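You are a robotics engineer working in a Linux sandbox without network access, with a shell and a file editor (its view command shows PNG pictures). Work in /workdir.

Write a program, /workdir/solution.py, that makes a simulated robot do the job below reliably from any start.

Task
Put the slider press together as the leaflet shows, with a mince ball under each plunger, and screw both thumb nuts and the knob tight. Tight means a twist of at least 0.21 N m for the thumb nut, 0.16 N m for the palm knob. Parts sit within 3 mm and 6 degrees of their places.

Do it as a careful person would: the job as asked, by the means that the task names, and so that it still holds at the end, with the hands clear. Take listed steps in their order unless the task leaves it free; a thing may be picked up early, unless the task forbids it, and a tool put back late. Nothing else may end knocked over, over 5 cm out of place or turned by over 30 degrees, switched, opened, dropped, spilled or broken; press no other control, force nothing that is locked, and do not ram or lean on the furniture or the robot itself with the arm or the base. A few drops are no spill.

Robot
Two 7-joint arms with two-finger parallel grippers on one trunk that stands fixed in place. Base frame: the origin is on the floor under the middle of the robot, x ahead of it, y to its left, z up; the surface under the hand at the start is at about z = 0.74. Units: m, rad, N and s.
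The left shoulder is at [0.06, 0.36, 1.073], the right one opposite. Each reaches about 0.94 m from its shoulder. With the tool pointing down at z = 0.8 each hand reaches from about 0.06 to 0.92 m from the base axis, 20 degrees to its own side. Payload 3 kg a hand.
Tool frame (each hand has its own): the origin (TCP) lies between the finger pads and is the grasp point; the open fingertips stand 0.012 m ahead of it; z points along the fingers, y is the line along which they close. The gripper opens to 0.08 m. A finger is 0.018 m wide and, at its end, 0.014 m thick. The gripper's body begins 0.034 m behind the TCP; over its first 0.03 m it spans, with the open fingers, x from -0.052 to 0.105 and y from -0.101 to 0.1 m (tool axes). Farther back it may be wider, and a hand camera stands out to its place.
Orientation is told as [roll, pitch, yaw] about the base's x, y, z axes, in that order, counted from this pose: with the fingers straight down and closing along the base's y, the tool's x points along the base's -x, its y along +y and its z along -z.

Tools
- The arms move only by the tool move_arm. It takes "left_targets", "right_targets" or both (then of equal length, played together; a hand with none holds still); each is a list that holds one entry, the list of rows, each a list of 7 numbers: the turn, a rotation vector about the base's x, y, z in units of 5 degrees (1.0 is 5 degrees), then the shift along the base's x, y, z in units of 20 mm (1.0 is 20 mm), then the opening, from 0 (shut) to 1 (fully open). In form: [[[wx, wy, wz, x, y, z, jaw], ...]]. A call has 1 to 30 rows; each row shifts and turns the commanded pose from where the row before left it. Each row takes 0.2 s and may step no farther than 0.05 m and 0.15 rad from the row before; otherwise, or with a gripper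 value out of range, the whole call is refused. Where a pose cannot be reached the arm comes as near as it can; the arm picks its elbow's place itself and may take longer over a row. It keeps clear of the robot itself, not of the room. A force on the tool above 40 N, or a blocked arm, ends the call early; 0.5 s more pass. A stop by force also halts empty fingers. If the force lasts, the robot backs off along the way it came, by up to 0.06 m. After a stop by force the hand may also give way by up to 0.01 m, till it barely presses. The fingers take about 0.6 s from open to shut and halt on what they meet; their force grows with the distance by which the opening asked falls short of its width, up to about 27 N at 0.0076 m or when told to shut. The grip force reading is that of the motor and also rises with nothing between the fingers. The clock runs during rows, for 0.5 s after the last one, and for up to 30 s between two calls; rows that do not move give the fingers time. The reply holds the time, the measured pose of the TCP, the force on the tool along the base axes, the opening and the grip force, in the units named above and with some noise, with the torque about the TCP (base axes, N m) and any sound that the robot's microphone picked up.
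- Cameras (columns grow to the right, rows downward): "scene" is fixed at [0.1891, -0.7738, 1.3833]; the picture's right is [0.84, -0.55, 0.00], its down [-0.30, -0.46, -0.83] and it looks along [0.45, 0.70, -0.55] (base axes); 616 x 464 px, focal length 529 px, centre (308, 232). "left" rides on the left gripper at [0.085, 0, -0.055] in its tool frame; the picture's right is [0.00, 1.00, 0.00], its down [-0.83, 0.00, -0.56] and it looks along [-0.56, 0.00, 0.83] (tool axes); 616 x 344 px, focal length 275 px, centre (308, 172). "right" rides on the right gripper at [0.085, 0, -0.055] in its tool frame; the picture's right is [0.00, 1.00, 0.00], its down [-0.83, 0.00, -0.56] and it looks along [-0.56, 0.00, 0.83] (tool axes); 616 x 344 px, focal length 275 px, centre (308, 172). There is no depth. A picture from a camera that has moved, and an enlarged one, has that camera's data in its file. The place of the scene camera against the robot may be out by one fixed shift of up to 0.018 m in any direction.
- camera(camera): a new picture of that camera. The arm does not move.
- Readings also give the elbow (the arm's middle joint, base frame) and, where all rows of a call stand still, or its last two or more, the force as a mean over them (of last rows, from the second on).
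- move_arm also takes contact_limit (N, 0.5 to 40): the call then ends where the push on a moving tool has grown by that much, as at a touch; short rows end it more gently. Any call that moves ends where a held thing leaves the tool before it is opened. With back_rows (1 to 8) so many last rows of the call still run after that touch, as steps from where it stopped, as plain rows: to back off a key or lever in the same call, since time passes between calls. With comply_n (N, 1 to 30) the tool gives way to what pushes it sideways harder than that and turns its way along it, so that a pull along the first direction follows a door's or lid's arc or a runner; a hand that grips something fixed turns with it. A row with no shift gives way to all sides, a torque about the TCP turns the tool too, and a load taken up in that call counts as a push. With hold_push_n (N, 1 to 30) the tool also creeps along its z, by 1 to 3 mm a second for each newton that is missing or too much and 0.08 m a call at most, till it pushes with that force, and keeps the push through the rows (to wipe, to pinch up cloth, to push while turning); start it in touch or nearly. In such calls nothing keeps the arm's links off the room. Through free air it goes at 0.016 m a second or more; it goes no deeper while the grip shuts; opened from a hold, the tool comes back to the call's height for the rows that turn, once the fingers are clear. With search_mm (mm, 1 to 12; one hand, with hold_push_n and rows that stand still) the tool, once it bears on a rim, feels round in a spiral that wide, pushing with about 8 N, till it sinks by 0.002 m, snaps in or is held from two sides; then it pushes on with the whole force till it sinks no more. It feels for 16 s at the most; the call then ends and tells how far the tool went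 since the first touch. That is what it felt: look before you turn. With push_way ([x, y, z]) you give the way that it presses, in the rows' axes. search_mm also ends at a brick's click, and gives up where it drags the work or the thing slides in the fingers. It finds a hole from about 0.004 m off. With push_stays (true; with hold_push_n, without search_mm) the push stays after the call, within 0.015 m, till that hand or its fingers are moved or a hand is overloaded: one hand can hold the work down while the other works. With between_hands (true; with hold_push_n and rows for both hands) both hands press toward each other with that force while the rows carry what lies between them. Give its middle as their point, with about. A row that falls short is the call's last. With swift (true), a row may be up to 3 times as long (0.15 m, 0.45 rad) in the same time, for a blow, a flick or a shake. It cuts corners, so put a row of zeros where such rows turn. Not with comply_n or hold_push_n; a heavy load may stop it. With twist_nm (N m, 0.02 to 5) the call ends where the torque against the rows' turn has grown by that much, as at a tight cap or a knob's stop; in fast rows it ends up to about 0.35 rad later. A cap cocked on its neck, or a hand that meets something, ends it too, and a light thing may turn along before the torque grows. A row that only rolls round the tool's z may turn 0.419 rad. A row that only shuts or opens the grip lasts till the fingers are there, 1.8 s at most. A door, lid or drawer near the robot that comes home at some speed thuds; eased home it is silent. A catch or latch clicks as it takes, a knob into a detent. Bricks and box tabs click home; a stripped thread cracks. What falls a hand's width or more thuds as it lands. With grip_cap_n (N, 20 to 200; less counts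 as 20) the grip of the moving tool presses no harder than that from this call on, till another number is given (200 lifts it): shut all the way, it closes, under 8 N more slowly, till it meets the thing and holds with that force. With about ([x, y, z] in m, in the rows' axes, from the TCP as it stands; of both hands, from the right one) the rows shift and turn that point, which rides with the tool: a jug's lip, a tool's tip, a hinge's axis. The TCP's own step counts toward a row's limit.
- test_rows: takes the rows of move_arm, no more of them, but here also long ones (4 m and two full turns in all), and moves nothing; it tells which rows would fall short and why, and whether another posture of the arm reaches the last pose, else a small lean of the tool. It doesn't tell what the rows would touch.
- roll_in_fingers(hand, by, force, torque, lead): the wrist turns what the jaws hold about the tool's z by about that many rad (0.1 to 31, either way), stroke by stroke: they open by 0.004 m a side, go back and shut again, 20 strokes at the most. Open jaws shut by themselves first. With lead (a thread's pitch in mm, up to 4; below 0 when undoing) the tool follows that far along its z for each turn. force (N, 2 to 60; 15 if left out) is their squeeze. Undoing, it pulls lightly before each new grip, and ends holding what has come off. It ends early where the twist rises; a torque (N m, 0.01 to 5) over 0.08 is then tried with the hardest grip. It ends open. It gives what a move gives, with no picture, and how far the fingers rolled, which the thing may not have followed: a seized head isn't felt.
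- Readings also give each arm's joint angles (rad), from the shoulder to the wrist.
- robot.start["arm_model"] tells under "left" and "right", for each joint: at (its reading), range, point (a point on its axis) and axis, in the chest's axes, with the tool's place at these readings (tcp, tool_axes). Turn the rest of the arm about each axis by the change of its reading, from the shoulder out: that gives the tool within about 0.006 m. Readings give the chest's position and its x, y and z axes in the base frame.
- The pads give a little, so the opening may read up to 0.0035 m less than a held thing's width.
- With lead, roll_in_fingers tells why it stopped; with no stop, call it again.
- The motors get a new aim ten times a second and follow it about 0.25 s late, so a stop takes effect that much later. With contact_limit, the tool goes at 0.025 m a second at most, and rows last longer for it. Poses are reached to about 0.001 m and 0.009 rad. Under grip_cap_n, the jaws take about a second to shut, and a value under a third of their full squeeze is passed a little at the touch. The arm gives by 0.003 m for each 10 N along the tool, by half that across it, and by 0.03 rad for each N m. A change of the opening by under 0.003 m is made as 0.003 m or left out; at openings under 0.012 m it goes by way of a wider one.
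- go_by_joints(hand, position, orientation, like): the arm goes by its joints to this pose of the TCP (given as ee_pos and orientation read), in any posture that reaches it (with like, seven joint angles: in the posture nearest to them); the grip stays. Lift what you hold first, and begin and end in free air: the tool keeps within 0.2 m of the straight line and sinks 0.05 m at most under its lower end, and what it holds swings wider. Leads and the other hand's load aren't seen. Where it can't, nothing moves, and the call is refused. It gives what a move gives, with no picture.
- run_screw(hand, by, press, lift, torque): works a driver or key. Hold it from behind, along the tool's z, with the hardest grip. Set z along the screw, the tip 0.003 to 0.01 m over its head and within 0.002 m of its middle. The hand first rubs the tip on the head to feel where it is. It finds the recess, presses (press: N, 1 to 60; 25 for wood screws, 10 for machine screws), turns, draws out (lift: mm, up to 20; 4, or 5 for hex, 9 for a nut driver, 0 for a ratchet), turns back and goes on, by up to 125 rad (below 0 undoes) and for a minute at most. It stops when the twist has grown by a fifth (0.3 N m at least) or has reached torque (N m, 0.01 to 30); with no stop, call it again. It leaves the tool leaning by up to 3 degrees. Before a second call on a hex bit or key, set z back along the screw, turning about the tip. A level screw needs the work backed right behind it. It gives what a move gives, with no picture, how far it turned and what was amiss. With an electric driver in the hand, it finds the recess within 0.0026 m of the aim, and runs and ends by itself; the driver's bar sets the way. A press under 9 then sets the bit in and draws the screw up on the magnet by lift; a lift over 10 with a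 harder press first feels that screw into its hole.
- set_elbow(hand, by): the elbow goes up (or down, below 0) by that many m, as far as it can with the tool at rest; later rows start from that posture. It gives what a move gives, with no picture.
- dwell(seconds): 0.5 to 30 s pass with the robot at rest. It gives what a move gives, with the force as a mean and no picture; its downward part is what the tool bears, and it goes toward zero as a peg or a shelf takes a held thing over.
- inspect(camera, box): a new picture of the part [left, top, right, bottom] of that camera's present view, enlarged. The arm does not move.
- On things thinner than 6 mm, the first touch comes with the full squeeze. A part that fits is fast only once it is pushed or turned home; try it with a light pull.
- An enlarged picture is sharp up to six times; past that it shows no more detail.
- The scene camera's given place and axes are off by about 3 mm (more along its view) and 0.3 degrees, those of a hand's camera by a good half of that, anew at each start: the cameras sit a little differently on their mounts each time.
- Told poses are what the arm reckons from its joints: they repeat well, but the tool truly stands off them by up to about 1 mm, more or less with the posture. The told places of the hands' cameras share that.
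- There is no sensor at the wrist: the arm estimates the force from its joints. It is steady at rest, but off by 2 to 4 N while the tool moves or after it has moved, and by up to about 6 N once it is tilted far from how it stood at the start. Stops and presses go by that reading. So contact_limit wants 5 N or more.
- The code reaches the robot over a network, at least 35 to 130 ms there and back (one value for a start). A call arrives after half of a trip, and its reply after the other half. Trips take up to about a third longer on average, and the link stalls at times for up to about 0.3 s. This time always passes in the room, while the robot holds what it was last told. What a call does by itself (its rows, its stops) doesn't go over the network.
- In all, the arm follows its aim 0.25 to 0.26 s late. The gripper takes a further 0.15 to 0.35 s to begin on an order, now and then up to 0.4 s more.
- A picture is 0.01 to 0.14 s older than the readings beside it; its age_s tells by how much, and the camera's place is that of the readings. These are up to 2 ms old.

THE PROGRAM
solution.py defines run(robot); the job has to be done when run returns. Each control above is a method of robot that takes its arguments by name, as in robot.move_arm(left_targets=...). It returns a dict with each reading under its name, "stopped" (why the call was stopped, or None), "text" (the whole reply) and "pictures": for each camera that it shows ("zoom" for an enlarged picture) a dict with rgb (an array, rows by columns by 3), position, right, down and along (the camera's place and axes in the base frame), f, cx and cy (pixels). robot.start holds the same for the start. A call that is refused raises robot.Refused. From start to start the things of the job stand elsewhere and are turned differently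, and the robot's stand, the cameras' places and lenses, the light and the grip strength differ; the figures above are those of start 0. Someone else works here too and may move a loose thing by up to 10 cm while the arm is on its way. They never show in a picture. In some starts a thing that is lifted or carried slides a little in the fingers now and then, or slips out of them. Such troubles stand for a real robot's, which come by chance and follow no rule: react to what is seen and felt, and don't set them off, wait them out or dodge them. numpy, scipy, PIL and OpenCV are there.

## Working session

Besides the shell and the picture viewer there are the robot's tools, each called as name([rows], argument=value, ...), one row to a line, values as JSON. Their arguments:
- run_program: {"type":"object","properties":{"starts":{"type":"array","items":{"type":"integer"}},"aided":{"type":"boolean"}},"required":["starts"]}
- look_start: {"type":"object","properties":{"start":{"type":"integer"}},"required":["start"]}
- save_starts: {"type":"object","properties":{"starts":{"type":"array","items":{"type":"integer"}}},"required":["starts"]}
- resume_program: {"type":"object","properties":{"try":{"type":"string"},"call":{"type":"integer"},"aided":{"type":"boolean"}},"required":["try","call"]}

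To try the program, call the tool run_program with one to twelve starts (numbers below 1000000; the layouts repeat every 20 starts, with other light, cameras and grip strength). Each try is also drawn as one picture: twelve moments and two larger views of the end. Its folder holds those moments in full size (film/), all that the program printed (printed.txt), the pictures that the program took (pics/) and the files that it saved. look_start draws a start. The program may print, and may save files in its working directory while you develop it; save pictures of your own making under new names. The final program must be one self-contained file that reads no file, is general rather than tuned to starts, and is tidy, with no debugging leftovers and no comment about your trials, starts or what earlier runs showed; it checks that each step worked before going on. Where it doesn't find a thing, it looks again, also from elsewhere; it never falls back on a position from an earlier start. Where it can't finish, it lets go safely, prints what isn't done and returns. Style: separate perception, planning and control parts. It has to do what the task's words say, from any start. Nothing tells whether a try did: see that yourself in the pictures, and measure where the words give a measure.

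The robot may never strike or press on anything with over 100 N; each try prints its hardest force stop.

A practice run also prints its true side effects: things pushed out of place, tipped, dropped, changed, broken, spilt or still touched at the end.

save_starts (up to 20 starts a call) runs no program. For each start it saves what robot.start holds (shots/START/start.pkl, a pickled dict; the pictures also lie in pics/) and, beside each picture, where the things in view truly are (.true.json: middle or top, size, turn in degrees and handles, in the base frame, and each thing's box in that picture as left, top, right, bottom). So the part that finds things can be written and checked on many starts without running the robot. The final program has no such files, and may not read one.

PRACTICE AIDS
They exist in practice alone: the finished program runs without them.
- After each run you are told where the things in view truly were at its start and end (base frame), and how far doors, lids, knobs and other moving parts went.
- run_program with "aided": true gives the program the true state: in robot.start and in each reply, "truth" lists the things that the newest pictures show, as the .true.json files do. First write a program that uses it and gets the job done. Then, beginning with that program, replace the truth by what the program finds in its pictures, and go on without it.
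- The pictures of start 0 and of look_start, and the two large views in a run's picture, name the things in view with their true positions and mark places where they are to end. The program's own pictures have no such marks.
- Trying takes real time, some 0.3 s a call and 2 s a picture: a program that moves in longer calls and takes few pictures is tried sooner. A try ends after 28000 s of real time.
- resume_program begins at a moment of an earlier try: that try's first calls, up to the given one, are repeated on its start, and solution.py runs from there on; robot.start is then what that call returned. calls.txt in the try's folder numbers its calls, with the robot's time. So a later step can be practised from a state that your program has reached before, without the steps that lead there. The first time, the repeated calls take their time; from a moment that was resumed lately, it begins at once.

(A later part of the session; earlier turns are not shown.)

```bash
cd /workdir && cat src/50_survey.py src/55_finding.py src/58_measuring.py
```

```text
# ======================================================================================
# Perception: colours, and a map of the table from several pictures
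# ======================================================================================

# ln(red / green) and ln(blue / green), less the same for the table's green.
TINTS = {"green": (0.0, 0.0), "grey": (0.13, 0.15), "purple": (0.5, 0.85),
         "warm": (0.55, -0.33), "brass": (0.42, -1.0), "wood": (0.72, -0.62)}


class Colours:
    """A picture's pixels sorted by material; the table sets the scale for colour and light."""

    def __init__(self, view):
        self.view = view
        logs = np.log(cv2.GaussianBlur(view.rgb.astype(np.float32), (0, 0), 0.9) + 4)
        logs -= self._table_colour(logs)
        tint = logs[..., [0, 2]] - logs[..., 1:2]
        nearest = np.argmin([np.sum((tint - t) ** 2, -1) for t in np.float32(list(TINTS.values()))], 0)
        self.layers = {name: nearest == i for i, name in enumerate(TINTS)}
        green, grey = self.layers["green"], self.layers["grey"]
        light = logs.mean(-1)
        light -= self._spread(light, green & (view.covered == 0))
        sharp = view.tones(0.6).mean(-1)
        slope = np.hypot(cv2.Sobel(sharp, -1, 1, 0), cv2.Sobel(sharp, -1, 0, 1)) / 8
        self.layers.update(white=grey & (light > 0.3), black=(grey | green) & (light < -0.55),
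                           steel=grey & (light > -0.5), warm=self.layers["warm"] | self.layers["wood"],
                           light=light, busy=np.clip(slope / 0.08, 0, 1) * (grey | green))

    def _table_colour(self, logs):
        height, width = logs.shape[:2]
        pixels = np.stack(np.meshgrid(np.arange(0, width, 3), np.arange(0, height, 3)), -1).reshape(-1, 2)
        x, y, _ = self.view.on_plane(pixels, TABLE_Z).T
        pixels = pixels[(x > 0.28) & (x < 0.95) & (np.abs(y) < 0.6) & self.view.shows(pixels)]
        colours = logs[pixels[:, 1], pixels[:, 0]] if len(pixels) > 50 else logs.reshape(-1, 3)
        greenness = colours[:, 1] - 0.8 * colours[:, 0] - 0.2 * colours[:, 2]
        return np.median(colours[greenness > np.percentile(greenness, 60)], 0)

    @staticmethod
    def _spread(values, where):
        """The values' broad mean over the chosen pixels, round each pixel."""
        size = values.shape[::-1]
        small = [cv2.resize(np.float32(m), (size[0] // 8, size[1] // 8), interpolation=cv2.INTER_AREA)
                 for m in (values * where, where)]
        total, weight = (cv2.GaussianBlur(m, (0, 0), 4) for m in small)
        return cv2.resize(total / (weight + 0.01), size)


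def kernel(inner, outer, cell):
    """Averages over a ring."""
    line = np.arange(-np.ceil(outer / cell), np.ceil(outer / cell) + 1) * cell
    radius = np.hypot(*np.meshgrid(line, line))
    ring = np.clip((outer - radius) / cell + 0.5, 0, 1) * np.clip((radius - inner) / cell + 0.5 + (inner == 0), 0, 1)
    return np.float32(ring / ring.sum())


def patch_kernel(boxes, yaw, cell):
    """Averages over rectangles (along from, to, across from, to; in mm) turned by yaw."""
    boxes = np.array(boxes, float) * MM
    size = np.ceil(np.hypot(np.abs(boxes[:, :2]).max(), np.abs(boxes[:, 2:]).max()) / cell)
    x, y = np.meshgrid(*[np.arange(-size, size + 1) * cell] * 2, indexing="ij")
    along, across = x * np.cos(yaw) + y * np.sin(yaw), y * np.cos(yaw) - x * np.sin(yaw)
    total = sum(np.clip(np.minimum(along - a, b - along) / cell + 0.5, 0, 1)
                * np.clip(np.minimum(across - c, d - across) / cell + 0.5, 0, 1) for a, b, c, d in boxes)
    return np.float32(total / total.sum())


class TableMap:
    """What the pictures show at each spot of a level plane, averaged over the pictures."""
    CELL = 2 * MM

    def __init__(self, views, low=(0.14, -0.80), high=(1.10, 0.76)):
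        self.colours = [Colours(view) for view in views]
        self.low = np.array(low)
        lines = [np.arange(a, b, self.CELL) for a, b in zip(low, high)]
        self.xy = np.stack(np.meshgrid(*lines, indexing="ij"), -1)
        self._plane = (None, None)

    def _sight(self, height):
        if self._plane[0] != height:
            points = np.dstack([self.xy, np.full(self.xy.shape[:2], TABLE_Z + height)])
            sights = []
            for colours in self.colours:
                view = colours.view
                pixels, depths = view.project(points)
                steep = (view.eye[2] - TABLE_Z - height) / np.linalg.norm(points - view.eye, axis=-1)
                sights.append((np.float32(pixels), np.float32(view.shows(pixels) * (depths > 0.05) * steep ** 3)))
            self._plane = (height, sights)
        return self._plane[1]

    def layer(self, name, height):
        sights = self._sight(height)
        total = sum(sample(np.float32(c.layers[name]), pixels) * weight
                    for c, (pixels, weight) in zip(self.colours, sights))
        return total / (sum(weight for _, weight in sights) + 0.01)

    def ring_mean(self, layer, inner, outer):
        return cv2.filter2D(layer, -1, kernel(inner * MM, outer * MM, self.CELL))

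    def spot(self, name, height, inside, outside):
        """High where a round patch of the material lies with none of it around (sizes in mm)."""
        layer = self.layer(name, height * MM)
        return self.ring_mean(layer, *inside) - self.ring_mean(layer, *outside)

    def pattern(self, layer, inside, outside, yaws):
        """The same for a pattern of rectangles, in its best direction: scores and directions."""
        best, best_yaws = np.full(layer.shape, -9, np.float32), np.zeros(layer.shape)
        for yaw in yaws:
            score = sum(sign * cv2.filter2D(layer, -1, patch_kernel(boxes, yaw, self.CELL))
                        for sign, boxes in ((1, inside), (-1, outside)))
            best_yaws[score > best] = yaw
            best = np.maximum(best, score)
        return best, best_yaws

    def strip(self, layer, length, width, rim, step=6):
        a, b = length / 2, width / 2
        around = [(-a - rim, a + rim, b, b + rim), (-a - rim, a + rim, -b - rim, -b),
                  (a, a + rim, -b, b), (-a - rim, -a, -b, b)]
        return self.pattern(layer, [(-a, a, -b, b)], around, np.arange(-90, 90, step) * DEG)

    def peaks(self, score, least, apart, count):
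        """The best spots as (place, score, cell), no two nearer than apart."""
        score, found = score.copy(), []
        while len(found) < count and score.max() > least:
            cell = np.unravel_index(np.argmax(score), score.shape)
            found.append((self.xy[cell], float(score[cell]), cell))
            score[np.linalg.norm(self.xy - self.xy[cell], axis=-1) < apart] = -9
        return found

    def within(self, pose, along, across):
        """The cells inside a rectangle in the pose's frame."""
        local = (self.xy - pose.p[:2]) @ pose.R[:2, :2]
        return ((local[..., 0] > along[0]) & (local[..., 0] < along[1])
                & (local[..., 1] > across[0]) & (local[..., 1] < across[1]))


@dataclass
class Room:
    """What stands still: the table's top (its middle and half sizes) and the leaflet's foot."""
    table: Pose
    half: np.ndarray
    leaflet: Pose

    def open_area(self, table_map, margin=0.012):
        x, y = self.half - margin
        area = table_map.within(self.table, (-x, x), (-y, y))
        if self.leaflet is not None:
            side = LEAFLET_WIDTH / 2 + 0.005
            area &= ~table_map.within(self.leaflet, (-0.005, 1), (-side, side))
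        return area


def find_room(table_map):
    green = table_map.layer("green", 0.0)
    patches, _ = ndimage.label(cv2.erode(np.uint8(green > 0.6), np.ones((7, 7), np.uint8)))
    top = patches == np.argmax(np.bincount(patches.ravel())[1:]) + 1
    middle, size, angle = cv2.minAreaRect(np.float32(table_map.xy[top]))
    yaw = wrap(angle * DEG, np.pi / 2)
    size = np.array(size if abs(wrap(angle * DEG - yaw, np.pi)) < 0.1 else size[::-1])
    room = Room(upright(*middle, TABLE_Z, yaw), size / 2 + 3 * table_map.CELL, None)
    half = LEAFLET_WIDTH / MM / 2
    score, yaws = table_map.pattern(
        1 - green, [(0, 60, -half, half)],
        [(-20, 0, -half, half), (0, 50, half, half + 60), (0, 50, -half - 60, -half)], np.arange(-45, 46, 2.5) * DEG)
    for place, _, cell in table_map.peaks(score * room.open_area(table_map, 0.05), 0.55, 1, 1):
        room.leaflet = upright(*place, TABLE_Z, yaws[cell])
    return room


def turning(axis, about, pose):
    """The twist that turns the pose about a line through the point."""
    return np.concatenate([np.cross(axis, pose.p - about), axis])


def fit_part(views, thing, reach, lift=1.2 * MM, spins=1):
    """Fits a thing that rests on something; lift is how well its height is known.

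    A spring's wire only fits at the right spin about its axis, so that many spins are tried.
    """
    kind, pose = thing.kind, thing.pose
    twists, spreads = list(SLIDE_AND_LIFT), [0.05, 0.05, lift]
    lying = abs(pose.axis[2]) < 0.9
    if lying or not kind.round:
        twists.append(turning(UP, thing.middle, pose))
        spreads.append(0.2)
    if lying:
        twists.append(turning(unit(np.cross(UP, pose.axis)), thing.middle, pose))
        spreads.append(0.1)
    if kind is SPRING:
        twists.append(turning(pose.axis, pose.p, pose))
        spreads.append(0.6)
    starts = [pose @ upright(0, 0, 0, 2 * np.pi * k / spins) for k in range(spins if kind is SPRING else 1)]
    return max((fit_body(views, kind.body, start, twists, spreads, reach) for start in starts),
               key=lambda fit: fit.support)


class Finder:
    """Lists the things that a map shows: colours suggest them and their edges bear them out."""

    def __init__(self, views, room=None):
        self.views, self.map = views, TableMap(views)
        self.room = room or find_room(self.map)
        self.area = self.room.open_area(self.map)
        self.props = []
        self.props = [prop for kind in (PLATE, STAND) for cue in self._cues(kind)
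                      for prop in self._suggestions(kind, cue, 1)]

    def leave_out(self, thing, margin=0.010):
        outline = cv2.convexHull(np.float32((thing.cloud()[:, :2] - self.map.low) / self.map.CELL))
        patch = cv2.fillConvexPoly(np.zeros(self.area.shape, np.uint8), np.int32(outline[:, 0, ::-1]), 1)
        self.area &= ndimage.distance_transform_edt(patch == 0) * self.map.CELL > margin

    def find(self, kind, count):
        doubtful = kind in (NUT, SPRING)
        found = []
        for cue in self._cues(kind) if count else ():
            fits = [self._fit(thing) for thing in self._suggestions(kind, cue, count - len(found) + 2 * doubtful)]
            for fit in sorted(fits, key=lambda fit: -fit.support)[:count - len(found)]:
                if fit.support > (0.43 if doubtful else 0.25):
                    found.append(Thing(kind, fit.pose))
                    self.leave_out(found[-1])
            if len(found) == count:
                break
        return found

    def _fit(self, thing):
        views = sorted((v for v in self.views if v.shows(v.project(thing.middle)[0], 10)),
                       key=lambda v: np.linalg.norm(v.eye - thing.middle))
        views = [v for v in views if v.hand == views[0].hand][:3]
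        return fit_part(views, thing, 7 * MM, spins=5)

    def _suggestions(self, kind, cue, count):
        score, yaws, least, rest = cue
        apart = max(0.04, 0.9 * np.ptp(kind.body.cloud[:, 0]))
        peaks = self.map.peaks(np.where(self.area, score, -9), least, apart, count)
        return [Thing(kind, upright(*place, rest_height([*place, 0], self.props), yaws[cell]) @ rest)
                for place, _, cell in peaks]

    def _cues(self, kind):
        """For each way that the kind may rest: scores, directions, the least score, the pose."""
        m, standing, any_yaw = self.map, Pose(), np.zeros(self.area.shape)
        if kind is BASE:
            yield *m.strip(m.layer("black", 0.016), 320, 100, 15, step=3), 0.3, standing
        elif kind is BAR:
            yield *m.strip(m.layer("steel", 0.014), 310, 36, 12, step=3), 0.45, standing
        elif kind is STAND:
            yield *m.strip(m.layer("warm", 0.008), 130, 44, 12), 0.55, standing
        elif kind is PLATE:
            yield m.spot("steel", 12, (0, 90), (100, 115)), any_yaw, 0.6, standing
        elif kind is DISC:
            yield m.spot("white", 12, (0, 24), (30, 38)), any_yaw, 0.6, standing
        elif kind is PLUNGER:
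            yield m.spot("purple", 12, (0, 24), (31, 38)), any_yaw, 0.4, standing
        elif kind is BALL:
            yield m.spot("warm", 22, (0, 18), (28, 36)), any_yaw, 0.6, standing
        elif kind is KNOB:
            spot, light = m.spot("warm", 28, (0, 19), (29, 37)), m.ring_mean(m.layer("light", 0.028), 0, 14)
            yield np.where(spot > 0.75, spot - light, 0), any_yaw, 0.95, standing
        elif kind is BUSH:
            yield m.spot("brass", 21, (5, 13), (19, 25)), any_yaw, 0.3, standing
        elif kind is NUT:
            yield m.spot("black", 17, (0, 15), (21, 28)), any_yaw, 0.4, standing
        elif kind is RING:
            steel, light = m.layer("steel", 0.066), m.layer("light", 0.066)
            rim = m.ring_mean(steel, 27.5, 29.5) - m.ring_mean(steel, 33, 37)
            hollow = m.ring_mean(light, 27.5, 29.5) - m.ring_mean(light, 18, 24)
            yield np.minimum(rim, 1.5 * hollow), any_yaw, 0.3, standing
        elif kind is SPRING:
            column = np.min([m.spot("busy", z, (0, 12), (18, 30)) for z in (20, 40, 60, 80, 92)], 0)
            yield column, any_yaw, 0.26, standing
            busy = m.ring_mean(m.layer("busy", 0.015), 0, 4)
            solid = cv2.erode(busy, np.uint8(kernel(0, 6 * MM, m.CELL) > 0))
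            yield *m.strip(solid, 86, 12, 14), 0.12, Pose([-0.049, 0, 0.012], turn([0, np.pi / 2, 0]))


def find_all(finder, wanted):
    """The loose parts, as many of each kind as wanted."""
    order = (BAR, DISC, PLUNGER, RING, BUSH, KNOB, BALL, NUT, SPRING)
    return [thing for kind in order for thing in finder.find(kind, wanted.get(kind, 0))]


@dataclass
class Load:
    """A part in the fingers: its pose in the tool's frame, and how the camera saw it there."""
    kind: Kind
    grip: Pose
    gap: float
    seen: Pose = None

    def carried(self, tool):
        return Thing(self.kind, tool @ self.grip)

    def tool_for(self, pose):
        return pose @ self.grip.inverse()


def fit_held(view, kind, grip):
    """The fit of a held part, with its pose in the tool's frame."""
    tool = view.tool
    pose = tool @ grip
    sight = unit(Thing(kind, pose).middle - view.eye)
    across = tool.R[:, 1]
    twists = [[*np.cross(across, sight), 0, 0, 0], [*across, 0, 0, 0], [*sight, 0, 0, 0],
              turning(across, tool.p, pose), turning(tool.R[:, 0], tool.p, pose)]
    spreads = [0.05, 0.05, 3 * MM, 5 * DEG, 1 * DEG]
    if kind is SPRING:
        twists.append(turning(pose.axis, pose.p, pose))
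        spreads.append(0.3)
    fit = fit_body([view], kind.body, pose, twists, spreads, reach=5 * MM)
    return Fit(tool.inverse() @ fit.pose, fit.support, fit.count)


def solid_members(thing, base):
    """The thing's shapes at their offsets on the base, for hiding what lies behind them."""
    offset = base.local(thing.pose.p)
    return [(getattr(shape, "envelope", shape), offset + own) for shape, own in thing.kind.body.members]


def fit_on_press(views, members, masks, base, with_yaw=False, reach=4 * MM):
    """Where the base would stand, going by these shapes on it alone."""
    twists = np.eye(6)[[0, 1, 2, 5] if with_yaw else [0, 1, 2]]
    spreads = [0.05, 0.05, 1.5 * MM, 2 * DEG][:len(twists)]
    return fit_body(views, Body(members, masks), base, twists, spreads, reach)
```

```bash
cd /workdir && cat src/60_planning.py src/70_control.py
```

```text
# ======================================================================================
# Planning: where the parts go, how a hand can stand, and the way from pose to pose
# ======================================================================================

TOOL_DOWN = np.diag([-1.0, 1.0, -1.0])
FULL_OPENING = 0.08


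@dataclass(eq=False)
class Place:
    """Where a part's foot belongs on the base, and the height at which it first meets its guide."""
    kind: Kind
    x: float
    foot: float
    mouth: float

    def pose(self, base, height=None):
        return base @ Pose([self.x, 0, self.foot if height is None else height])


def leaflet_steps():
    """The leaflet's steps in their order, each with its places."""
    seats, posts = [k * SEAT_PITCH for k in (0, -1, 1)], [-POST_X, POST_X]
    steps = [(DISC, seats, 18, 21), (RING, seats, 16, 30), (BALL, seats, 30, 82), (PLUNGER, seats, 71, 82),
             (SPRING, posts, 16, 155), (BAR, [0], 114, 155), (BUSH, posts, 116.3, 155),
             (NUT, posts, 136, 155), (KNOB, [0], 126.5, 138.5)]
    return [[Place(kind, x, foot * MM, mouth * MM) for x in xs] for kind, xs, foot, mouth in steps]


def tool_axes(yaw, lean=0.0):
    """Fingers down, turned by yaw; a lean above 0 lifts the camera's side of the hand."""
    return turn(yaw * UP) @ turn([0, lean, 0]) @ TOOL_DOWN


def tool_yaw(tool):
    return np.arctan2(-tool.R[0, 1], tool.R[1, 1])


def hand_boxes(gap):
    """The hand as boxes (low corner, high corner) in the tool's frame; the fingers come first."""
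    g = gap / 2 / MM
    fingers = [[(-9, g, -8), (9, g + 14, 12)], [(-11, g, -36), (11, g + 27, -8)]]
    fingers += [[(a[0], -b[1], a[2]), (b[0], -a[1], b[2])] for a, b in fingers]
    return MM * np.array(fingers + [[(-31, -102, -105), (31, 102, -34)], [(-52, -18, -82), (-28, 18, -43)],
                                    [(28, -8, -80), (80, 8, -48)], [(69, -24, -85), (113, 24, -45)],
                                    [(-45, -34, -165), (45, 90, -108)], [(-34, -45, -165), (34, 45, -108)]])


def box_distance(points, boxes):
    """The least distance from the points to the boxes; below 0 where one lies inside."""
    if len(points) == 0:
        return 1.0
    out = np.maximum(boxes[:, 0] - points[:, None], points[:, None] - boxes[:, 1])
    return float(np.min(np.linalg.norm(np.maximum(out, 0), axis=2) + np.minimum(out.max(2), 0)))


class Reach:
    """What an arm's lengths and its last joint allow."""
    WRIST_BACK, WRIST_ASIDE, LONGEST, SHORTEST = 0.2104, 0.088, 0.712, 0.215

    def __init__(self, hand):
        self.side = 1 if hand == "left" else -1
        self.shoulder = np.array([0.06, 0.36 * self.side, 1.073])

    def wrist(self, tool):
        back = tool.p - self.WRIST_BACK * tool.axis
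        way = self.shoulder - back
        return back + self.WRIST_ASIDE * unit(way - tool.axis * (way @ tool.axis))

    def bearing(self, point):
        return np.arctan2(*(point - self.shoulder)[1::-1])

    def twist(self, tool):
        """The tool's yaw from the arm's own plane, counted up towards the nearer joint stop."""
        return wrap(self.side * (tool_yaw(tool) - self.bearing(tool.p)) + 45 * DEG) - 45 * DEG

    def slack(self, tool):
        """Above 0 where the pose is in reach, in m of the arm's stretch."""
        stretch = np.linalg.norm(self.wrist(tool) - self.shoulder)
        twist = self.twist(tool)
        return min(self.LONGEST - stretch, stretch - self.SHORTEST, 100 * DEG - twist, twist + 170 * DEG)


class Obstacles:
    """Everything that a hand and its load have to keep clear of."""

    def __init__(self, room, things):
        self.room = room
        clouds = [thing.cloud() for thing in things]
        if room.leaflet is not None:
            up, along = np.meshgrid(np.linspace(0, 1, 22), np.linspace(-0.5, 0.5, 30))
            board = np.stack([LEAFLET_BACK * up, LEAFLET_WIDTH * along, LEAFLET_HEIGHT * up], -1)
            clouds.append(room.leaflet.apply(board.reshape(-1, 3) - [0.004, 0, 0]))
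        self.points = np.vstack([np.zeros((0, 3))] + clouds)

    def near(self, point, radius):
        return self.points[np.sum((self.points[:, :2] - point[:2]) ** 2, 1) < radius ** 2]

    def hand_clearance(self, reach, tool, gap):
        boxes = hand_boxes(gap)
        local = tool.local(self.near(tool.p, 0.25))
        local = local[(local[:, 2] < 0.05) & (np.abs(local[:, :2]).max(1) < 0.15)]
        corners = tool.apply(np.vstack([box_corners(box) for box in boxes[4:]]))
        x, y, z = self.room.table.local(corners).T
        walls = min(self.room.half[0] - x.max(), self.room.half[1] - y.max(), self.room.half[1] + y.min()) + 0.02
        return min(box_distance(local, boxes), walls, z.min(), self._forearm_clearance(reach, tool))

    def _forearm_clearance(self, reach, tool):
        wrist = reach.wrist(tool)
        spine = np.vstack([tool.p - reach.WRIST_BACK * tool.axis, np.linspace(wrist, reach.shoulder + 0.2 * UP, 8)[:4]])
        high = self.points[self.points[:, 2] > spine[:, 2].min() - 0.12]
        return np.linalg.norm(high[:, None] - spine, axis=2).min(initial=1.0) - 0.07

    def load_clearance(self, thing):
        cloud = thing.kind.body.cloud
        local = thing.pose.local(self.near(thing.pose.p, np.abs(cloud).max() + 0.06))
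        return box_distance(local, np.array([[np.minimum(cloud.min(0), 0), cloud.max(0)]]))


def best_stance(reach, obstacles, tools, gap):
    """Of the tool's poses, the one with the most room round it and the easiest for the arm.

    Returns the pose and its merit, which is above 0 where the pose will do.
    """
    best, best_merit = None, -1.0
    for tool in tools:
        slack = min(reach.slack(tool), reach.slack(tool.raised(0.04)))
        if slack > 0:
            clearance = min(obstacles.hand_clearance(reach, tool, gap), 0.015)
            ease = 1 - 0.1 * abs(reach.twist(tool)) - 0.6 * np.arccos(-tool.axis[2]) - 0.3 * max(0, 1 - slack / 0.03)
            merit = clearance * ease if clearance > 0 else clearance
            if merit > best_merit:
                best, best_merit = tool, merit
    return best, best_merit


def between(reach, a, b, step):
    """Poses from a to b, the wrist turning the way that its joint allows."""
    sweep = reach.side * (reach.twist(b) - reach.twist(a)) + wrap(reach.bearing(b.p) - reach.bearing(a.p))
    tilt = rotvec_of(turn(-sweep * UP) @ b.R @ a.R.T)
    angle = abs(sweep) + np.linalg.norm(tilt)
    count = int(max(np.linalg.norm(b.p - a.p) / step, angle / (3.5 * step))) + 1
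    return [Pose(a.p + s * (b.p - a.p), turn(s * sweep * UP) @ turn(s * tilt) @ a.R)
            for s in np.arange(1, count + 1) / count]


def route(reach, obstacles, start, goal, gap, load=None):
    """Corners of a way up, across and down: the lowest that keeps clear, else the clearest."""

    def room_along(corners):
        room = 1.0
        for a, b in zip(corners[1:-2], corners[2:-1]):
            for tool in between(reach, a, b, 0.02):
                room = min(room, obstacles.hand_clearance(reach, tool, gap), 0.02 + 3 * reach.slack(tool))
                if load is not None:
                    room = min(room, obstacles.load_clearance(load.carried(tool)))
                if room < best_room:
                    return room
        return room

    lowest = max(start.p[2], goal.p[2])
    halfway = between(reach, start, goal, 0.02)
    halfway = halfway[len(halfway) // 2]
    best, best_room = None, -np.inf
    for rise, aside in sorted(((r, a) for r in np.arange(0, 0.27, 0.03) for a in (0, -0.08, -0.16, 0.08)),
                              key=lambda way: way[0] + 1.5 * abs(way[1])):
        across = [start] + [halfway.shifted([aside, 0, 0])] * (aside != 0) + [goal]
        corners = [start] + [pose.at_height(lowest + rise) for pose in across] + [goal]
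        room = room_along(corners)
        if room > best_room + 1e-3:
            best, best_room = corners, room
        if best_room > 0.012:
            break
    return best[1:]


# ======================================================================================
# Control: one arm, its fingers and its camera
# ======================================================================================

class Mishap(Exception):
    """A step went otherwise than planned; the job takes stock and goes on."""


class Link:
    """The robot, with its newest readings."""
    MOST_ROWS = 30

    def __init__(self, robot):
        self.robot, self.readings = robot, robot.start

    def call(self, name, **arguments):
        try:
            reply = getattr(self.robot, name)(**arguments)
        except self.robot.Refused as refusal:
            raise Mishap(f"{name} was refused: {refusal}") from refusal
        if any(f"{hand}_ee_pos" in reply for hand in HANDS):
            self.readings = {**self.readings, **reply}
        return reply

    def play(self, rows_by_hand, **options):
        """Runs equally long lists of rows; returns why they were stopped, or None."""
        for first in range(0, max(map(len, rows_by_hand.values())), self.MOST_ROWS):
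            targets = {f"{hand}_targets": [rows[first:first + self.MOST_ROWS]] for hand, rows in rows_by_hand.items()}
            stopped = self.call("move_arm", **targets, **options).get("stopped")
            if stopped:
                return stopped
        return None


class Arm:
    """Poses of the tool are those that its camera tells, since parts are measured by that camera.

    The joints' reckoning differs from that by an offset that changes slowly with the posture.
    """

    def __init__(self, link, hand):
        self.link, self.hand, self.reach = link, hand, Reach(hand)
        self.jaw, self.load = 1.0, None
        self.offset, self.correction = Pose(), Pose()
        self.aim = self.reckoned
        picture = link.robot.start["pictures"][hand]
        self.mount = self.reckoned.inverse() @ camera_pose(picture)
        if np.linalg.norm(self.mount.p - CAMERA_PLACE) < 5 * MM:
            self.mount.p = CAMERA_PLACE
        self.focal, self.size = picture["f"], np.array(picture["rgb"].shape[1::-1])

    def reading(self, name):
        return self.link.readings[f"{self.hand}_{name}"]

    @property
    def reckoned(self):
        axes = Rotation.from_euler("xyz", self.reading("orientation")).as_matrix()
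        return Pose(self.reading("ee_pos"), axes @ TOOL_DOWN)

    @property
    def tool(self):
        return self.reckoned @ self.offset

    @property
    def gap(self):
        return self.reading("finger_gap")

    def rows_through(self, corners, step):
        """move_arm's rows from the commanded pose through the tool's poses, and where they end."""
        poses = [self.aim]
        for corner in corners:
            corner = corner @ self.offset.inverse()
            if len(poses) == 1 or distance(poses[-1], corner) > 0.1 * MM:
                poses += between(self.reach, poses[-1], corner, step)
        rows = [[*(rotvec_of(b.R @ a.R.T) / (5 * DEG)).tolist(), *((b.p - a.p) / 0.02).tolist(), self.jaw]
                for a, b in zip(poses, poses[1:])]
        return rows, poses[-1]

    def arrived(self, end, stopped):
        """Notes the commanded pose after a call; tells whether the arm got there."""
        there = not stopped and distance(self.reckoned, end) < 6 * MM
        self.aim = end if there else self.reckoned
        return there

    def run(self, corners, step, **options):
        rows, end = self.rows_through(corners, step)
        return self.arrived(end, self.link.play({self.hand: rows}, **options))

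    def move(self, *corners, step=0.036):
        if not self.run(corners, step):
            raise Mishap(f"the {self.hand} arm did not get where it was sent")

    def feel(self, pose, limit=6.0):
        """Moves slowly towards the pose; returns how far above it the tool stopped."""
        self.run([pose], 0.005, contact_limit=limit)
        return self.tool.p[2] - pose.p[2]

    def settle(self, pose, within=0.5 * MM, arm_length=0.05, tries=4):
        """Comes to the pose more exactly than the joints' friction lets one move do."""
        self.move(pose, step=0.015)
        for _ in range(tries):
            if distance(self.tool, pose, arm_length) < within:
                break
            miss = np.concatenate([pose.p - self.tool.p, rotvec_of(pose.R @ self.tool.R.T)])
            self.move((self.aim @ self.offset).twisted(0.8 * miss), step=0.015)

    def can_follow(self, corners):
        rows, _ = self.rows_through(corners, 0.15)
        return "every row is in reach" in self.link.call("test_rows", **{f"{self.hand}_targets": [rows]})["text"]

    def want_opening(self, opening):
        """The fingers go to this opening during the next move."""
        self.jaw = min(opening / FULL_OPENING, 1.0)

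    def set_fingers(self, opening):
        self.want_opening(opening)
        self.arrived(self.aim, self.link.play({self.hand: [[0.0] * 6 + [self.jaw]]}))

    def roll(self, by, torque, lead):
        """Screws in what lies between the fingers; returns why it stopped, or None."""
        reply = self.link.call("roll_in_fingers", hand=self.hand, by=by, force=15, torque=torque, lead=lead)
        self.aim = self.reckoned
        self.want_opening(self.gap)
        return reply.get("stopped")

    def keep_elbow_up(self):
        """An elbow that has swung outwards could meet the wall."""
        outwards = self.reach.side * np.cross(UP, heading(self.reach.bearing(self.reach.wrist(self.tool))))
        if (np.array(self.reading("elbow")) - self.reach.shoulder) @ outwards > 0.035:
            self.link.call("set_elbow", hand=self.hand, by=0.2)
            self.aim = self.reckoned

    def _view(self, picture):
        view = View(picture, self.hand, self.mount, self.gap, self.correction)
        self.offset = self.reckoned.inverse() @ view.tool
        return view

    def glance(self):
        return self._view(self.link.call("camera", camera=self.hand)["pictures"][self.hand])

    def close_up(self, points, margin=0.006):
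        """An enlarged picture that takes in the points."""
        local = (self.tool @ self.mount).local(points)
        depths = np.maximum(local[:, 2:], 0.02)
        pixels = np.clip(self.size / 2 + self.focal * local[:, :2] / depths, 0, self.size)
        extent = np.ptp(pixels, axis=0) + 2 * self.focal * margin / depths.mean()
        box = self.size * np.clip(np.max(extent / self.size), 1 / 6, 1)
        corner = np.clip((pixels.min(0) + pixels.max(0) - box) / 2, 0, self.size - box)
        if box[0] > 0.9 * self.size[0]:
            return self.glance()
        reply = self.link.call("inspect", camera=self.hand, box=[int(v) for v in (*corner, *(corner + box))])
        return self._view(reply["pictures"]["zoom"])

    def aimed_at(self, point, length, axes):
        """The tool's pose with these axes at which the camera looks at the point from that far."""
        return Pose(point - axes @ (self.mount.p + length * self.mount.axis), axes)


def move_both(arms, poses):
    """Moves both arms at once, each straight to its pose."""
    ways = [arm.rows_through([pose], 0.04) for arm, pose in zip(arms, poses)]
    count = max(len(rows) for rows, _ in ways)
    stopped = arms[0].link.play({arm.hand: rows + [[0.0] * 6 + [arm.jaw]] * (count - len(rows))
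                                 for arm, (rows, _) in zip(arms, ways)})
    for arm, (_, end) in zip(arms, ways):
        arm.arrived(end, stopped)
        arm.keep_elbow_up()
    if stopped:
        raise Mishap(f"the arms were stopped: {stopped}")
```

```bash
cd /workdir && cat src/80_job.py dev/trace.py dev/build.sh dev/fits.py dev/lib.py dev/sheet.py
```

```text
# ======================================================================================
# The job
# ======================================================================================

YAWS = np.arange(-180, 180, 7.5) * DEG


class Bench:
    """What is known of the table, and the looks that keep it up to date."""

    def __init__(self, arms):
        self.arms = arms
        self.room, self.base = None, None
        self.props, self.loose, self.done = [], [], []

    def fitted(self):
        return [Thing(place.kind, place.pose(self.base)) for place in self.done]

    def obstacles(self, without=None):
        things = [Thing(BASE, self.base)] + self.props + self.loose + self.fitted()
        return Obstacles(self.room, [thing for thing in things if thing is not without])

    def rest_pose(self, arm):
        return Pose([0.40, 0.40 * arm.reach.side, 1.10], tool_axes(0))

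    def sweep(self):
        """Pictures of the whole table from both hands."""
        axes, views = tool_axes(0, 10 * DEG), []
        for sides, xs in (((0.36, -0.12), (0.55, 0.40, 0.26)), ((0.12, -0.42), (0.26, 0.40, 0.55))):
            for x in xs:
                move_both(self.arms, [arm.aimed_at(np.array([x, y, 1.16]), 0, axes) for arm, y in zip(self.arms, sides)])
                views += [arm.glance() for arm in self.arms]
        move_both(self.arms, [self.rest_pose(arm) for arm in self.arms])
        return views

    def calibrate(self, arm):
        centre, views = self.base.apply(BASE_TOP * UP), []
        for yaw, lean, distance in ((-55, 0, 0.29), (0, 0, 0.29), (55, 0, 0.29), (0, 25, 0.29), (0, 0, 0.42)):
            arm.move(arm.aimed_at(centre, distance, tool_axes(yaw * DEG, lean * DEG)))
            views.append(arm.close_up(self.base.apply(box_corners(np.array([[-0.12, -0.05, 0], [0.12, 0.05, 0.02]])))))
        arm.correction, fit = calibrate(views, BASE.body, self.base)
        self.base = fit.pose
        arm.move(self.rest_pose(arm))

    def survey(self):
        views = self.sweep()
        first = self.room is None
        finder = Finder(views, self.room)
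        self.room = finder.room
        bases = finder.find(BASE, 1)
        if not bases:
            raise Mishap("the base was not found")
        self.base = bases[0].pose
        if first:
            for arm in self.arms:
                self.calibrate(arm)
            for view in views:
                view.camera = view.told @ self.arms[HANDS.index(view.hand)].correction
            finder = Finder(views, self.room)
            finder.leave_out(Thing(BASE, self.base))
        self.props = finder.prop(PLATE) + finder.prop(STAND)
        self.loose = find_all(finder, {kind: count - sum(place.kind is kind for place in self.done)
                                       for kind, count in PARTS.items()})


class Job:
    def __init__(self, robot):
        self.link = Link(robot)
        self.arms = [Arm(self.link, hand) for hand in HANDS]
        self.bench = Bench(self.arms)

    def travel(self, arm, goal, without=None, opening=None):
        for other in self.arms:
            rest = self.bench.rest_pose(other)
            if other is not arm and goal is not None and np.linalg.norm(other.tool.p - rest.p) > 0.02:
                other.move(*route(other.reach, self.bench.obstacles(), other.tool, rest, other.gap))
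        gap = arm.gap if opening is None else max(opening, arm.gap)
        arm.move(*route(arm.reach, self.bench.obstacles(without), arm.tool, goal, gap, arm.load), opening=opening)

    @staticmethod
    def opening_for(kind):
        return min(kind.width + 0.016, FULL_OPENING)

    @staticmethod
    def stances(kind, pose, leans=(0.0,)):
        yaws = YAWS if kind.round else [pose.yaw, pose.yaw + np.pi]
        return [Pose(pose.p + kind.hold * UP, tool_axes(yaw, lean)) for lean in leans for yaw in yaws]

    def final_foot(self, place):
        """The height of the part's foot when the fingers let it go."""
        return {BALL: place.mouth + 13.5 * MM - BALL.hold, SPRING: place.mouth - 31 * MM - SPRING.hold,
                NUT: place.mouth, KNOB: place.mouth}.get(place.kind, place.foot)

    def choose(self, place):
        bench, kind, options = self.bench, place.kind, []
        end = place.pose(bench.base, self.final_foot(place))
        for arm in self.arms:
            _, at_place = best_stance(arm.reach, bench.obstacles(), self.stances(kind, end), kind.width + 0.008)
            for thing in bench.loose:
                if thing.kind is kind and thing.pose.tilt < 0.3:
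                    tool, merit = best_stance(arm.reach, bench.obstacles(thing), self.stances(kind, thing.pose),
                                              self.opening_for(kind))
                    options.append((min(merit, 3 * at_place), arm, thing, tool))
        merit, arm, thing, tool = max(options, key=lambda option: option[0], default=(-1, None, None, None))
        if merit <= 0:
            raise Mishap(f"no hand can take a {kind.name} to its place")
        return arm, thing, tool

    def take(self, arm, thing, tool):
        kind = thing.kind
        hold = tool.p - thing.pose.p
        hover = tool.raised(max(kind.body.cloud[:, 2].max() - kind.hold, 0) + 0.05)
        self.travel(arm, hover, opening=self.opening_for(kind))
        views = [arm.close_up(thing.cloud(), margin=0.015)]
        fit = fit_part(views, thing, 8 * MM, any_spin=True)
        if fit.support < 0.4:
            raise Mishap(f"the {kind.name} is no longer where it was")
        for reach in (None, 4 * MM):
            if reach:
                views.append(arm.close_up(thing.cloud()))
                fit = fit_part(views, thing, reach)
            thing.pose = fit.pose
            yaw = tool_yaw(tool) if kind.round else tool_yaw(tool) + wrap(fit.pose.yaw - tool_yaw(tool), np.pi)
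            tool = Pose(fit.pose.p + hold, turn((yaw - tool_yaw(tool)) * UP) @ tool.R)
            if reach is None:
                arm.move(tool.at_height(hover.p[2] - 0.025))
                if arm.feel(tool):
                    raise Mishap(f"the fingers met something beside the {kind.name}")
            else:
                arm.settle(tool, within=0.4 * MM)
        arm.set_fingers(0.038 if kind is BALL else 0.0)
        if abs(arm.gap - kind.width) > 0.004:
            raise Mishap(f"the fingers did not close on the {kind.name}")
        grip = arm.tool.inverse() @ thing.pose
        grip.p[1] = 0
        arm.load = Load(kind, grip, arm.gap)
        self.bench.loose.remove(thing)
        arm.move(arm.tool.raised(0.03), step=0.015)
        arm.load.seen = fit_held(arm.close_up(arm.load.carried(arm.tool).cloud()), kind, grip).pose

    def check_hold(self, arm):
        load = arm.load
        if abs(arm.gap - load.gap) > 0.003:
            raise Mishap(f"the {load.kind.name} slipped out")
        fit = fit_held(arm.close_up(load.carried(arm.tool).cloud()), load.kind, load.seen)

    def locate_place(self, arm, place, tool):
        """Measures the place from close by. Returns the base's pose as that tells it."""
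        bench, kind = self.bench, place.kind
        base = bench.base
        masks = [member for thing in bench.fitted() for member in solid_members(thing, base)]
        if kind in (DISC, RING, BAR):
            members = BASE.body.members
            extent = [[place.x - 0.05, -0.05, 0.016], [place.x + 0.05, 0.05, 0.02]] if kind is not BAR else [[-0.16, -0.05, 0], [0.16, 0.05, 0.1]]
        elif kind in (BALL, PLUNGER):
            members = [(RING.body.members[0][0], (place.x, 0, BASE_TOP))]
            extent = [[place.x - 0.03, -0.03, 0.05], [place.x + 0.03, 0.03, 0.082]]
        elif kind is KNOB:
            members = [(BAR.body.members[1][0], (0, 0, place.foot))]
            extent = [[-0.015, -0.015, place.foot], [0.015, 0.015, place.mouth]]
        else:
            members = [(POST, (place.x, 0, BASE_TOP))]
            extent = [[place.x - 0.015, -0.015, 0.11], [place.x + 0.015, 0.015, place.mouth]]
        masks = [m for m in masks if not any(m[0] is s and np.linalg.norm(m[1] - o) < 0.01 for s, o in members)]
        aside = 0.035 * tool.R[:, 1] * (kind not in (DISC, RING, BALL, PLUNGER))
        spots = [tool.shifted(aside), tool.shifted(-aside)] if aside.any() else [tool.raised(0.04), tool]
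        self.travel(arm, spots[0])
        views = []
        for spot in spots:
            arm.settle(spot, within=3 * MM)
            views.append(arm.close_up(base.apply(box_corners(np.array(extent)))).behind(arm.load.carried(arm.tool)))
        fit = fit_on_press(views, members, masks, base, with_yaw=kind in (DISC, RING, BAR), reach=5 * MM)
        if fit.support < 0.3:
            raise Mishap(f"the place for the {kind.name} is not where it was")
        return fit.pose

    def put(self, arm, place):
        bench, load, kind = self.bench, arm.load, place.kind
        end = place.pose(bench.base, self.final_foot(place))
        stance, _ = best_stance(arm.reach, bench.obstacles(), self.stances(kind, end), kind.width + 0.008)

        def tool_at(base, height):
            part = (stance @ load.grip).R
            if kind.round:
                axes = shortest_turn(part[:, 2], UP) @ part
            else:
                axes = upright(0, 0, 0, base.yaw + np.round((Pose(R=part).yaw - base.yaw) / np.pi) * np.pi).R
            return load.tool_for(Pose(place.pose(base, height).p, axes))

        base = self.locate_place(arm, place, tool_at(bench.base, place.mouth + 0.022))
        self.check_hold(arm)
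        arm.settle(tool_at(base, place.mouth + 0.005))
        stopped = arm.feel(tool_at(base, self.final_foot(place) - (1 * MM if kind in (NUT, KNOB) else 0)))
        if kind in (NUT, KNOB):
            self.screw(arm, place, base)
        arm.set_fingers(kind.width + 0.008)
        arm.load = None
        bench.done.append(place)
        arm.move(arm.tool.raised(0.05), step=0.02)
        self.inspect(arm, place, base)

    def screw(self, arm, place, base):
        for _ in range(5):
            reply = self.link.call("roll_in_fingers", hand=arm.hand, by=31, force=15,
                                   torque=0.27 if place.kind is NUT else 0.21, lead=1.25 if place.kind is NUT else 1.0)
            if reply.get("stopped"):
                break

    def inspect(self, arm, place, base):
        thing = Thing(place.kind, place.pose(base))
        view = arm.close_up(thing.cloud())

    def run(self):
        self.bench.survey()
        for step in leaflet_steps():
            for place in step:
                for attempt in range(3):
                    try:
                        arm, thing, tool = self.choose(place)
                        self.take(arm, thing, tool)
                        self.put(arm, place)
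                        break
                    except Mishap as mishap:
                        print("MISHAP", mishap)
                        if any(arm.load for arm in self.arms):
                            return
                        for arm in self.arms:
                            arm.move(arm.tool.at_height(max(arm.tool.p[2], 1.0)), opening=0.08 if arm.gap < 0.01 else None)
                        self.bench.survey()
                else:
                    return
        self.travel(arm, self.bench.rest_pose(arm))


def run(robot):
    Job(robot).run()


# ---- dev tracing (not part of the final program) ----
import pickle, traceback
np.set_printoptions(precision=1, suppress=True, linewidth=200)
_T = dict(n=0, clock=0, views=[], fits=[])
_log = open('trace.txt', 'w')
def T(*a): print('[%d %.0f]' % (_T['n'], _T['clock']), *a, file=_log, flush=True)
def _mm(v): return np.asarray(v) / MM
_call = Link.call
def _spy_call(self, name, **k):
    r = _call(self, name, **k); _T['n'] += 1; _T['clock'] = r.get('clock', _T['clock'])
    h = k.get('hand') or ('left' if 'left_targets' in k else 'right')
    if name == 'move_arm' and (r.get('stopped') or len(k) > 1 and 'left_targets' not in k or 'contact_limit' in k or (len(k[h + '_targets'][0]) == 1 and not any(k[h + '_targets'][0][0][:6]))) or name in ('roll_in_fingers', 'dwell'):
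        T('   ', name[:4], h[0], 'z%.1f' % (r[h + '_ee_pos'][2] / MM - 740), 'F', np.array(r[h + '_ft_force']), 'Tz%.2f' % r[h + '_ft_torque'][2], 'gap%.1f gf%.0f' % (r[h + '_finger_gap'] / MM, r[h + '_grasp_force']), r.get('stopped') or '', *[l for l in r['text'].split('\n') if not l.startswith(('left', 'right', 'clock', 'chest', 'stopped', 'Stopped'))][:4 * (name != 'move_arm' or 'sound' in r['text'].lower())])
    elif name == 'move_arm' and 'sound' in r['text'].lower():
        T('    SOUND', [l for l in r['text'].split('\n') if 'sound' in l.lower()])
    return r
Link.call = _spy_call
_fb = fit_body
def fit_body(views, body, pose, *a, **k):
    f = _fb(views, body, pose, *a, **k)
    if _T.get('on'):
        name = next((q.name for q in PARTS if q.body is body), 'press')
        v = views[-1]; Rt = v.tool.R
        T('    fit#%d' % len(_T['fits']), name, 'sup%.2f n%d' % (f.support, f.count), 'd_tool', _mm((f.pose.p - pose.p) @ Rt), 'rot', rotvec_of(f.pose.R @ pose.R.T) @ Rt / DEG)
        _T['fits'].append(dict(name=name, call=_T['n'], start=(pose.p, pose.R), end=(f.pose.p, f.pose.R), views=[_keep(v) for v in views],
                               pts=[f.pose.apply(body.visible_edges(f.pose.local(v.eye))[0]).astype(np.float32) for v in views]))
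    return f
def _keep(v):
    for i, (r, _) in enumerate(_T['views']):
        if r is v.rgb: return i
    _T['views'].append((v.rgb, dict(jpg=cv2.imencode('.jpg', v.rgb, [cv2.IMWRITE_JPEG_QUALITY, 95])[1], cam=(v.camera.p, v.camera.R), f=v.f, centre=v.centre, tool=(v.tool.p, v.tool.R), hand=v.hand, cov=np.packbits(v.covered), call=_T['n'])))
    return len(_T['views']) - 1
def _wrap(cls, name, before=None, after=None):
    old = getattr(cls, name)
    def new(self, *a, **k):
        if before: before(self, *a, **k)
        r = old(self, *a, **k)
        if after: after(self, r, *a, **k)
        return r
    setattr(cls, name, new)
def _sv(b, r, *a, **k):
    _T['on'] = True
    T('survey base', _mm(b.base.p), '%.1f' % (b.base.yaw / DEG), {k.name.split()[-1]: sum(t.kind is k for t in b.loose) for k in PARTS})
_wrap(Bench, 'survey', lambda b, *a, **k: _T.update(on=False), _sv)
_wrap(Job, 'take', lambda j, arm, t, tool, *a, **k: T('TAKE', t.kind.name, arm.hand, _mm(t.pose.p), 'yaw%.0f' % (tool_yaw(tool) / DEG)))
_wrap(Job, 'put', lambda j, arm, p, *a, **k: T('PUT', p.kind.name, p.x))
_wrap(Arm, 'settle', None, lambda a, r, pose, within=0: within < 2 * MM and T('    settle', _mm(a.tool.p - pose.p), rotvec_of(a.tool.R @ pose.R.T) / DEG, 'yaw%.0f' % (tool_yaw(pose) / DEG)))
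_wrap(Arm, 'feel', None, lambda a, r, pose, *x, **k: T('    feel', r, _mm(a.tool.p - pose.p)))
_init = Mishap.__init__
def _mis(self, *a): T('MISHAP', *a); _init(self, *a)
Mishap.__init__ = _mis
_run = run
def run(robot):
    try: _run(robot)
    except Exception: T(traceback.format_exc()); print('CRASH', traceback.format_exc()[-300:])
    finally:
        T('END'); pickle.dump(dict(views=[v for _, v in _T['views']], fits=_T['fits']), open('fits.pkl', 'wb'))
#!/bin/bash
cd /workdir; cat src/*.py dev/trace.py "$@" > solution.py; python3 -c "import ast;ast.parse(open('solution.py').read())" && wc -l solution.py
from lib import *
def loadfits(run): return pickle.load(open(rundir(run)+'/fits.pkl','rb'))
def img(v): return cv2.imdecode(v['jpg'],1)
def toview(v):
    R=v['cam'][1]; P=dict(rgb=img(v),position=v['cam'][0],right=R[:,0],down=R[:,1],along=R[:,2],f=v['f'],cx=v['centre'][0]+.5,cy=v['centre'][1]+.5)
    w=View(P,v['hand'],MOUNT,0.08,Pose()); w.tool=Pose(*v['tool']); w.covered=np.unpackbits(v['cov']).reshape(w.covered.shape); return w
if __name__=='__main__':
    D=loadfits(sys.argv[1]); ims=[];tags=[]
    for i in eval(sys.argv[2]):
        f=D['fits'][i]
        for vi,pts in list(zip(f['views'],f['pts']))[-int(sys.argv[5]) if len(sys.argv)>5 else 0:]:
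            w=toview(D['views'][vi]); im=(255*(w.rgb/255.)**(1/1.3)).astype(np.uint8)
            uv=w.project(pts)[0]
            for u,v in uv[w.shows(uv)]: cv2.circle(im,(int(round(u)),int(round(v))),1,(255,0,0),-1)
            ims.append(im); tags.append(f"#{i} {f['name']}")
    sheet(ims,int(sys.argv[3]) if len(sys.argv)>3 else 3,float(sys.argv[4]) if len(sys.argv)>4 else .7,tags=tags)
import glob,sys,os
sys.path.insert(0,'/workdir/dev')
from sheet import *
import sheet as _s
_src=''.join(open(f).read() for f in sorted(glob.glob('/workdir/src/*.py')))
open('/workdir/dev/_sol.py','w').write(_src)
from _sol import *
np.set_printoptions(precision=4,suppress=True,linewidth=160)
MOUNT=Pose(CAMERA_PLACE,np.array([[0,1,0],[-0.8271,0,-0.5621],[-0.5621,0,0.8271]]).T)
def mkview(l,corr=None):
    h=l['hand']
    return View(l['pic'],h,MOUNT,l['gap'][h],corr or Pose())
def overlay(view,items,scale=1,gain=1.3,crop=None,mask=True):
    im=(255*(view.rgb/255.)**(1/gain)).astype(np.uint8)
    if mask: im[view.covered>0,2]=np.minimum(255,im[view.covered>0,2].astype(int)+50)
    im=cv2.resize(im,None,fx=scale,fy=scale,interpolation=cv2.INTER_CUBIC)
    for body,pose in items:
        p,_=body.visible_edges(pose.local(view.eye)); uv=view.project(pose.apply(p))[0]
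        for u,v in uv:
            u,v=int((u+.5)*scale),int((v+.5)*scale)
            if 0<=u<im.shape[1] and 0<=v<im.shape[0]: im[v,u]=(255,0,0)
    return im
import sys,pickle,cv2,numpy as np,glob
def sheet(ims,cols=3,scale=1.0,out='v/a.png',tags=None,gain=1.0):
    H=max(i.shape[0] for i in ims); W=max(i.shape[1] for i in ims)
    rows=(len(ims)+cols-1)//cols; m=np.zeros((rows*H,cols*W,3),np.uint8)
    for k,i in enumerate(ims):
        i=np.ascontiguousarray((255*(i/255.)**(1/gain)).astype(np.uint8))
        if tags: cv2.putText(i,str(tags[k]),(4,16),0,0.55,(255,255,0),1,cv2.LINE_AA)
        m[k//cols*H:k//cols*H+i.shape[0],k%cols*W:k%cols*W+i.shape[1]]=i
    if scale!=1: m=cv2.resize(m,None,fx=scale,fy=scale,interpolation=cv2.INTER_AREA if scale<1 else cv2.INTER_CUBIC)
    cv2.imwrite(out,m[...,::-1])
def rundir(n):
    a=str(n).split(':'); return glob.glob(f'/workdir/runs/{int(a[0]):03d}_'+('start'+a[1] if len(a)>1 else '*'))[0]
def load(n): return pickle.load(open(rundir(n)+'/log.pkl','rb'))
if __name__=='__main__':
    L=load(sys.argv[1]); idx=eval(sys.argv[2]) if len(sys.argv)>2 else range(len(L))
    sheet([L[i]['pic']['rgb'] for i in idx],int(sys.argv[3]) if len(sys.argv)>3 else 3,float(sys.argv[4]) if len(sys.argv)>4 else 1,tags=[f"{i} {L[i]['tag']}" for i in idx],gain=1.2)
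def bp(P,u,v,z):
    d=P['right']*(u-P['cx'])/P['f']+P['down']*(v-P['cy'])/P['f']+P['along']
    return P['position']+d*(z-P['position'][2])/d[2]
def pr(P,X):
    q=np.asarray(X)-P['position']; z=q@P['along']
    return np.stack([P['cx']+P['f']*(q@P['right'])/z,P['cy']+P['f']*(q@P['down'])/z],-1)
def rect(P,o,ex,ey,xr,yr,s,grid=5,gain=1.4):
    """xr,yr in mm; s px per mm; ey up"""
    xs=np.arange(xr[0],xr[1],1/s); ys=np.arange(yr[1],yr[0],-1/s)
    X=np.asarray(o)+xs[None,:,None]*1e-3*np.asarray(ex)+ys[:,None,None]*1e-3*np.asarray(ey)
    uv=(pr(P,X)-0.5).astype(np.float32)
    im=cv2.remap(P['rgb'],uv[...,0],uv[...,1],cv2.INTER_CUBIC)
    im=(255*(im/255.)**(1/gain)).astype(np.uint8)
    if grid:
        ov=im.copy()
        for g in range(int(np.ceil(xr[0]/grid))*grid,int(xr[1]),grid):
            u=int(round((g-xr[0])*s)); cv2.line(ov,(u,0),(u,9999),(0,255,255),1)
            if g%(2*grid)==0: cv2.putText(im,str(g),(u+1,im.shape[0]-3),0,0.4,(255,0,0),1); cv2.putText(ov,str(g),(u+1,im.shape[0]-3),0,0.4,(255,0,0),1)
        for g in range(int(np.ceil(yr[0]/grid))*grid,int(yr[1]),grid):
            v=int(round((yr[1]-g)*s)); cv2.line(ov,(0,v),(9999,v),(0,255,255),1)
            if g%(2*grid)==0: cv2.putText(im,str(g),(1,v-2),0,0.4,(255,0,0),1); cv2.putText(ov,str(g),(1,v-2),0,0.4,(255,0,0),1)
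        im=cv2.addWeighted(im,0.65,ov,0.35,0)
    return im
```

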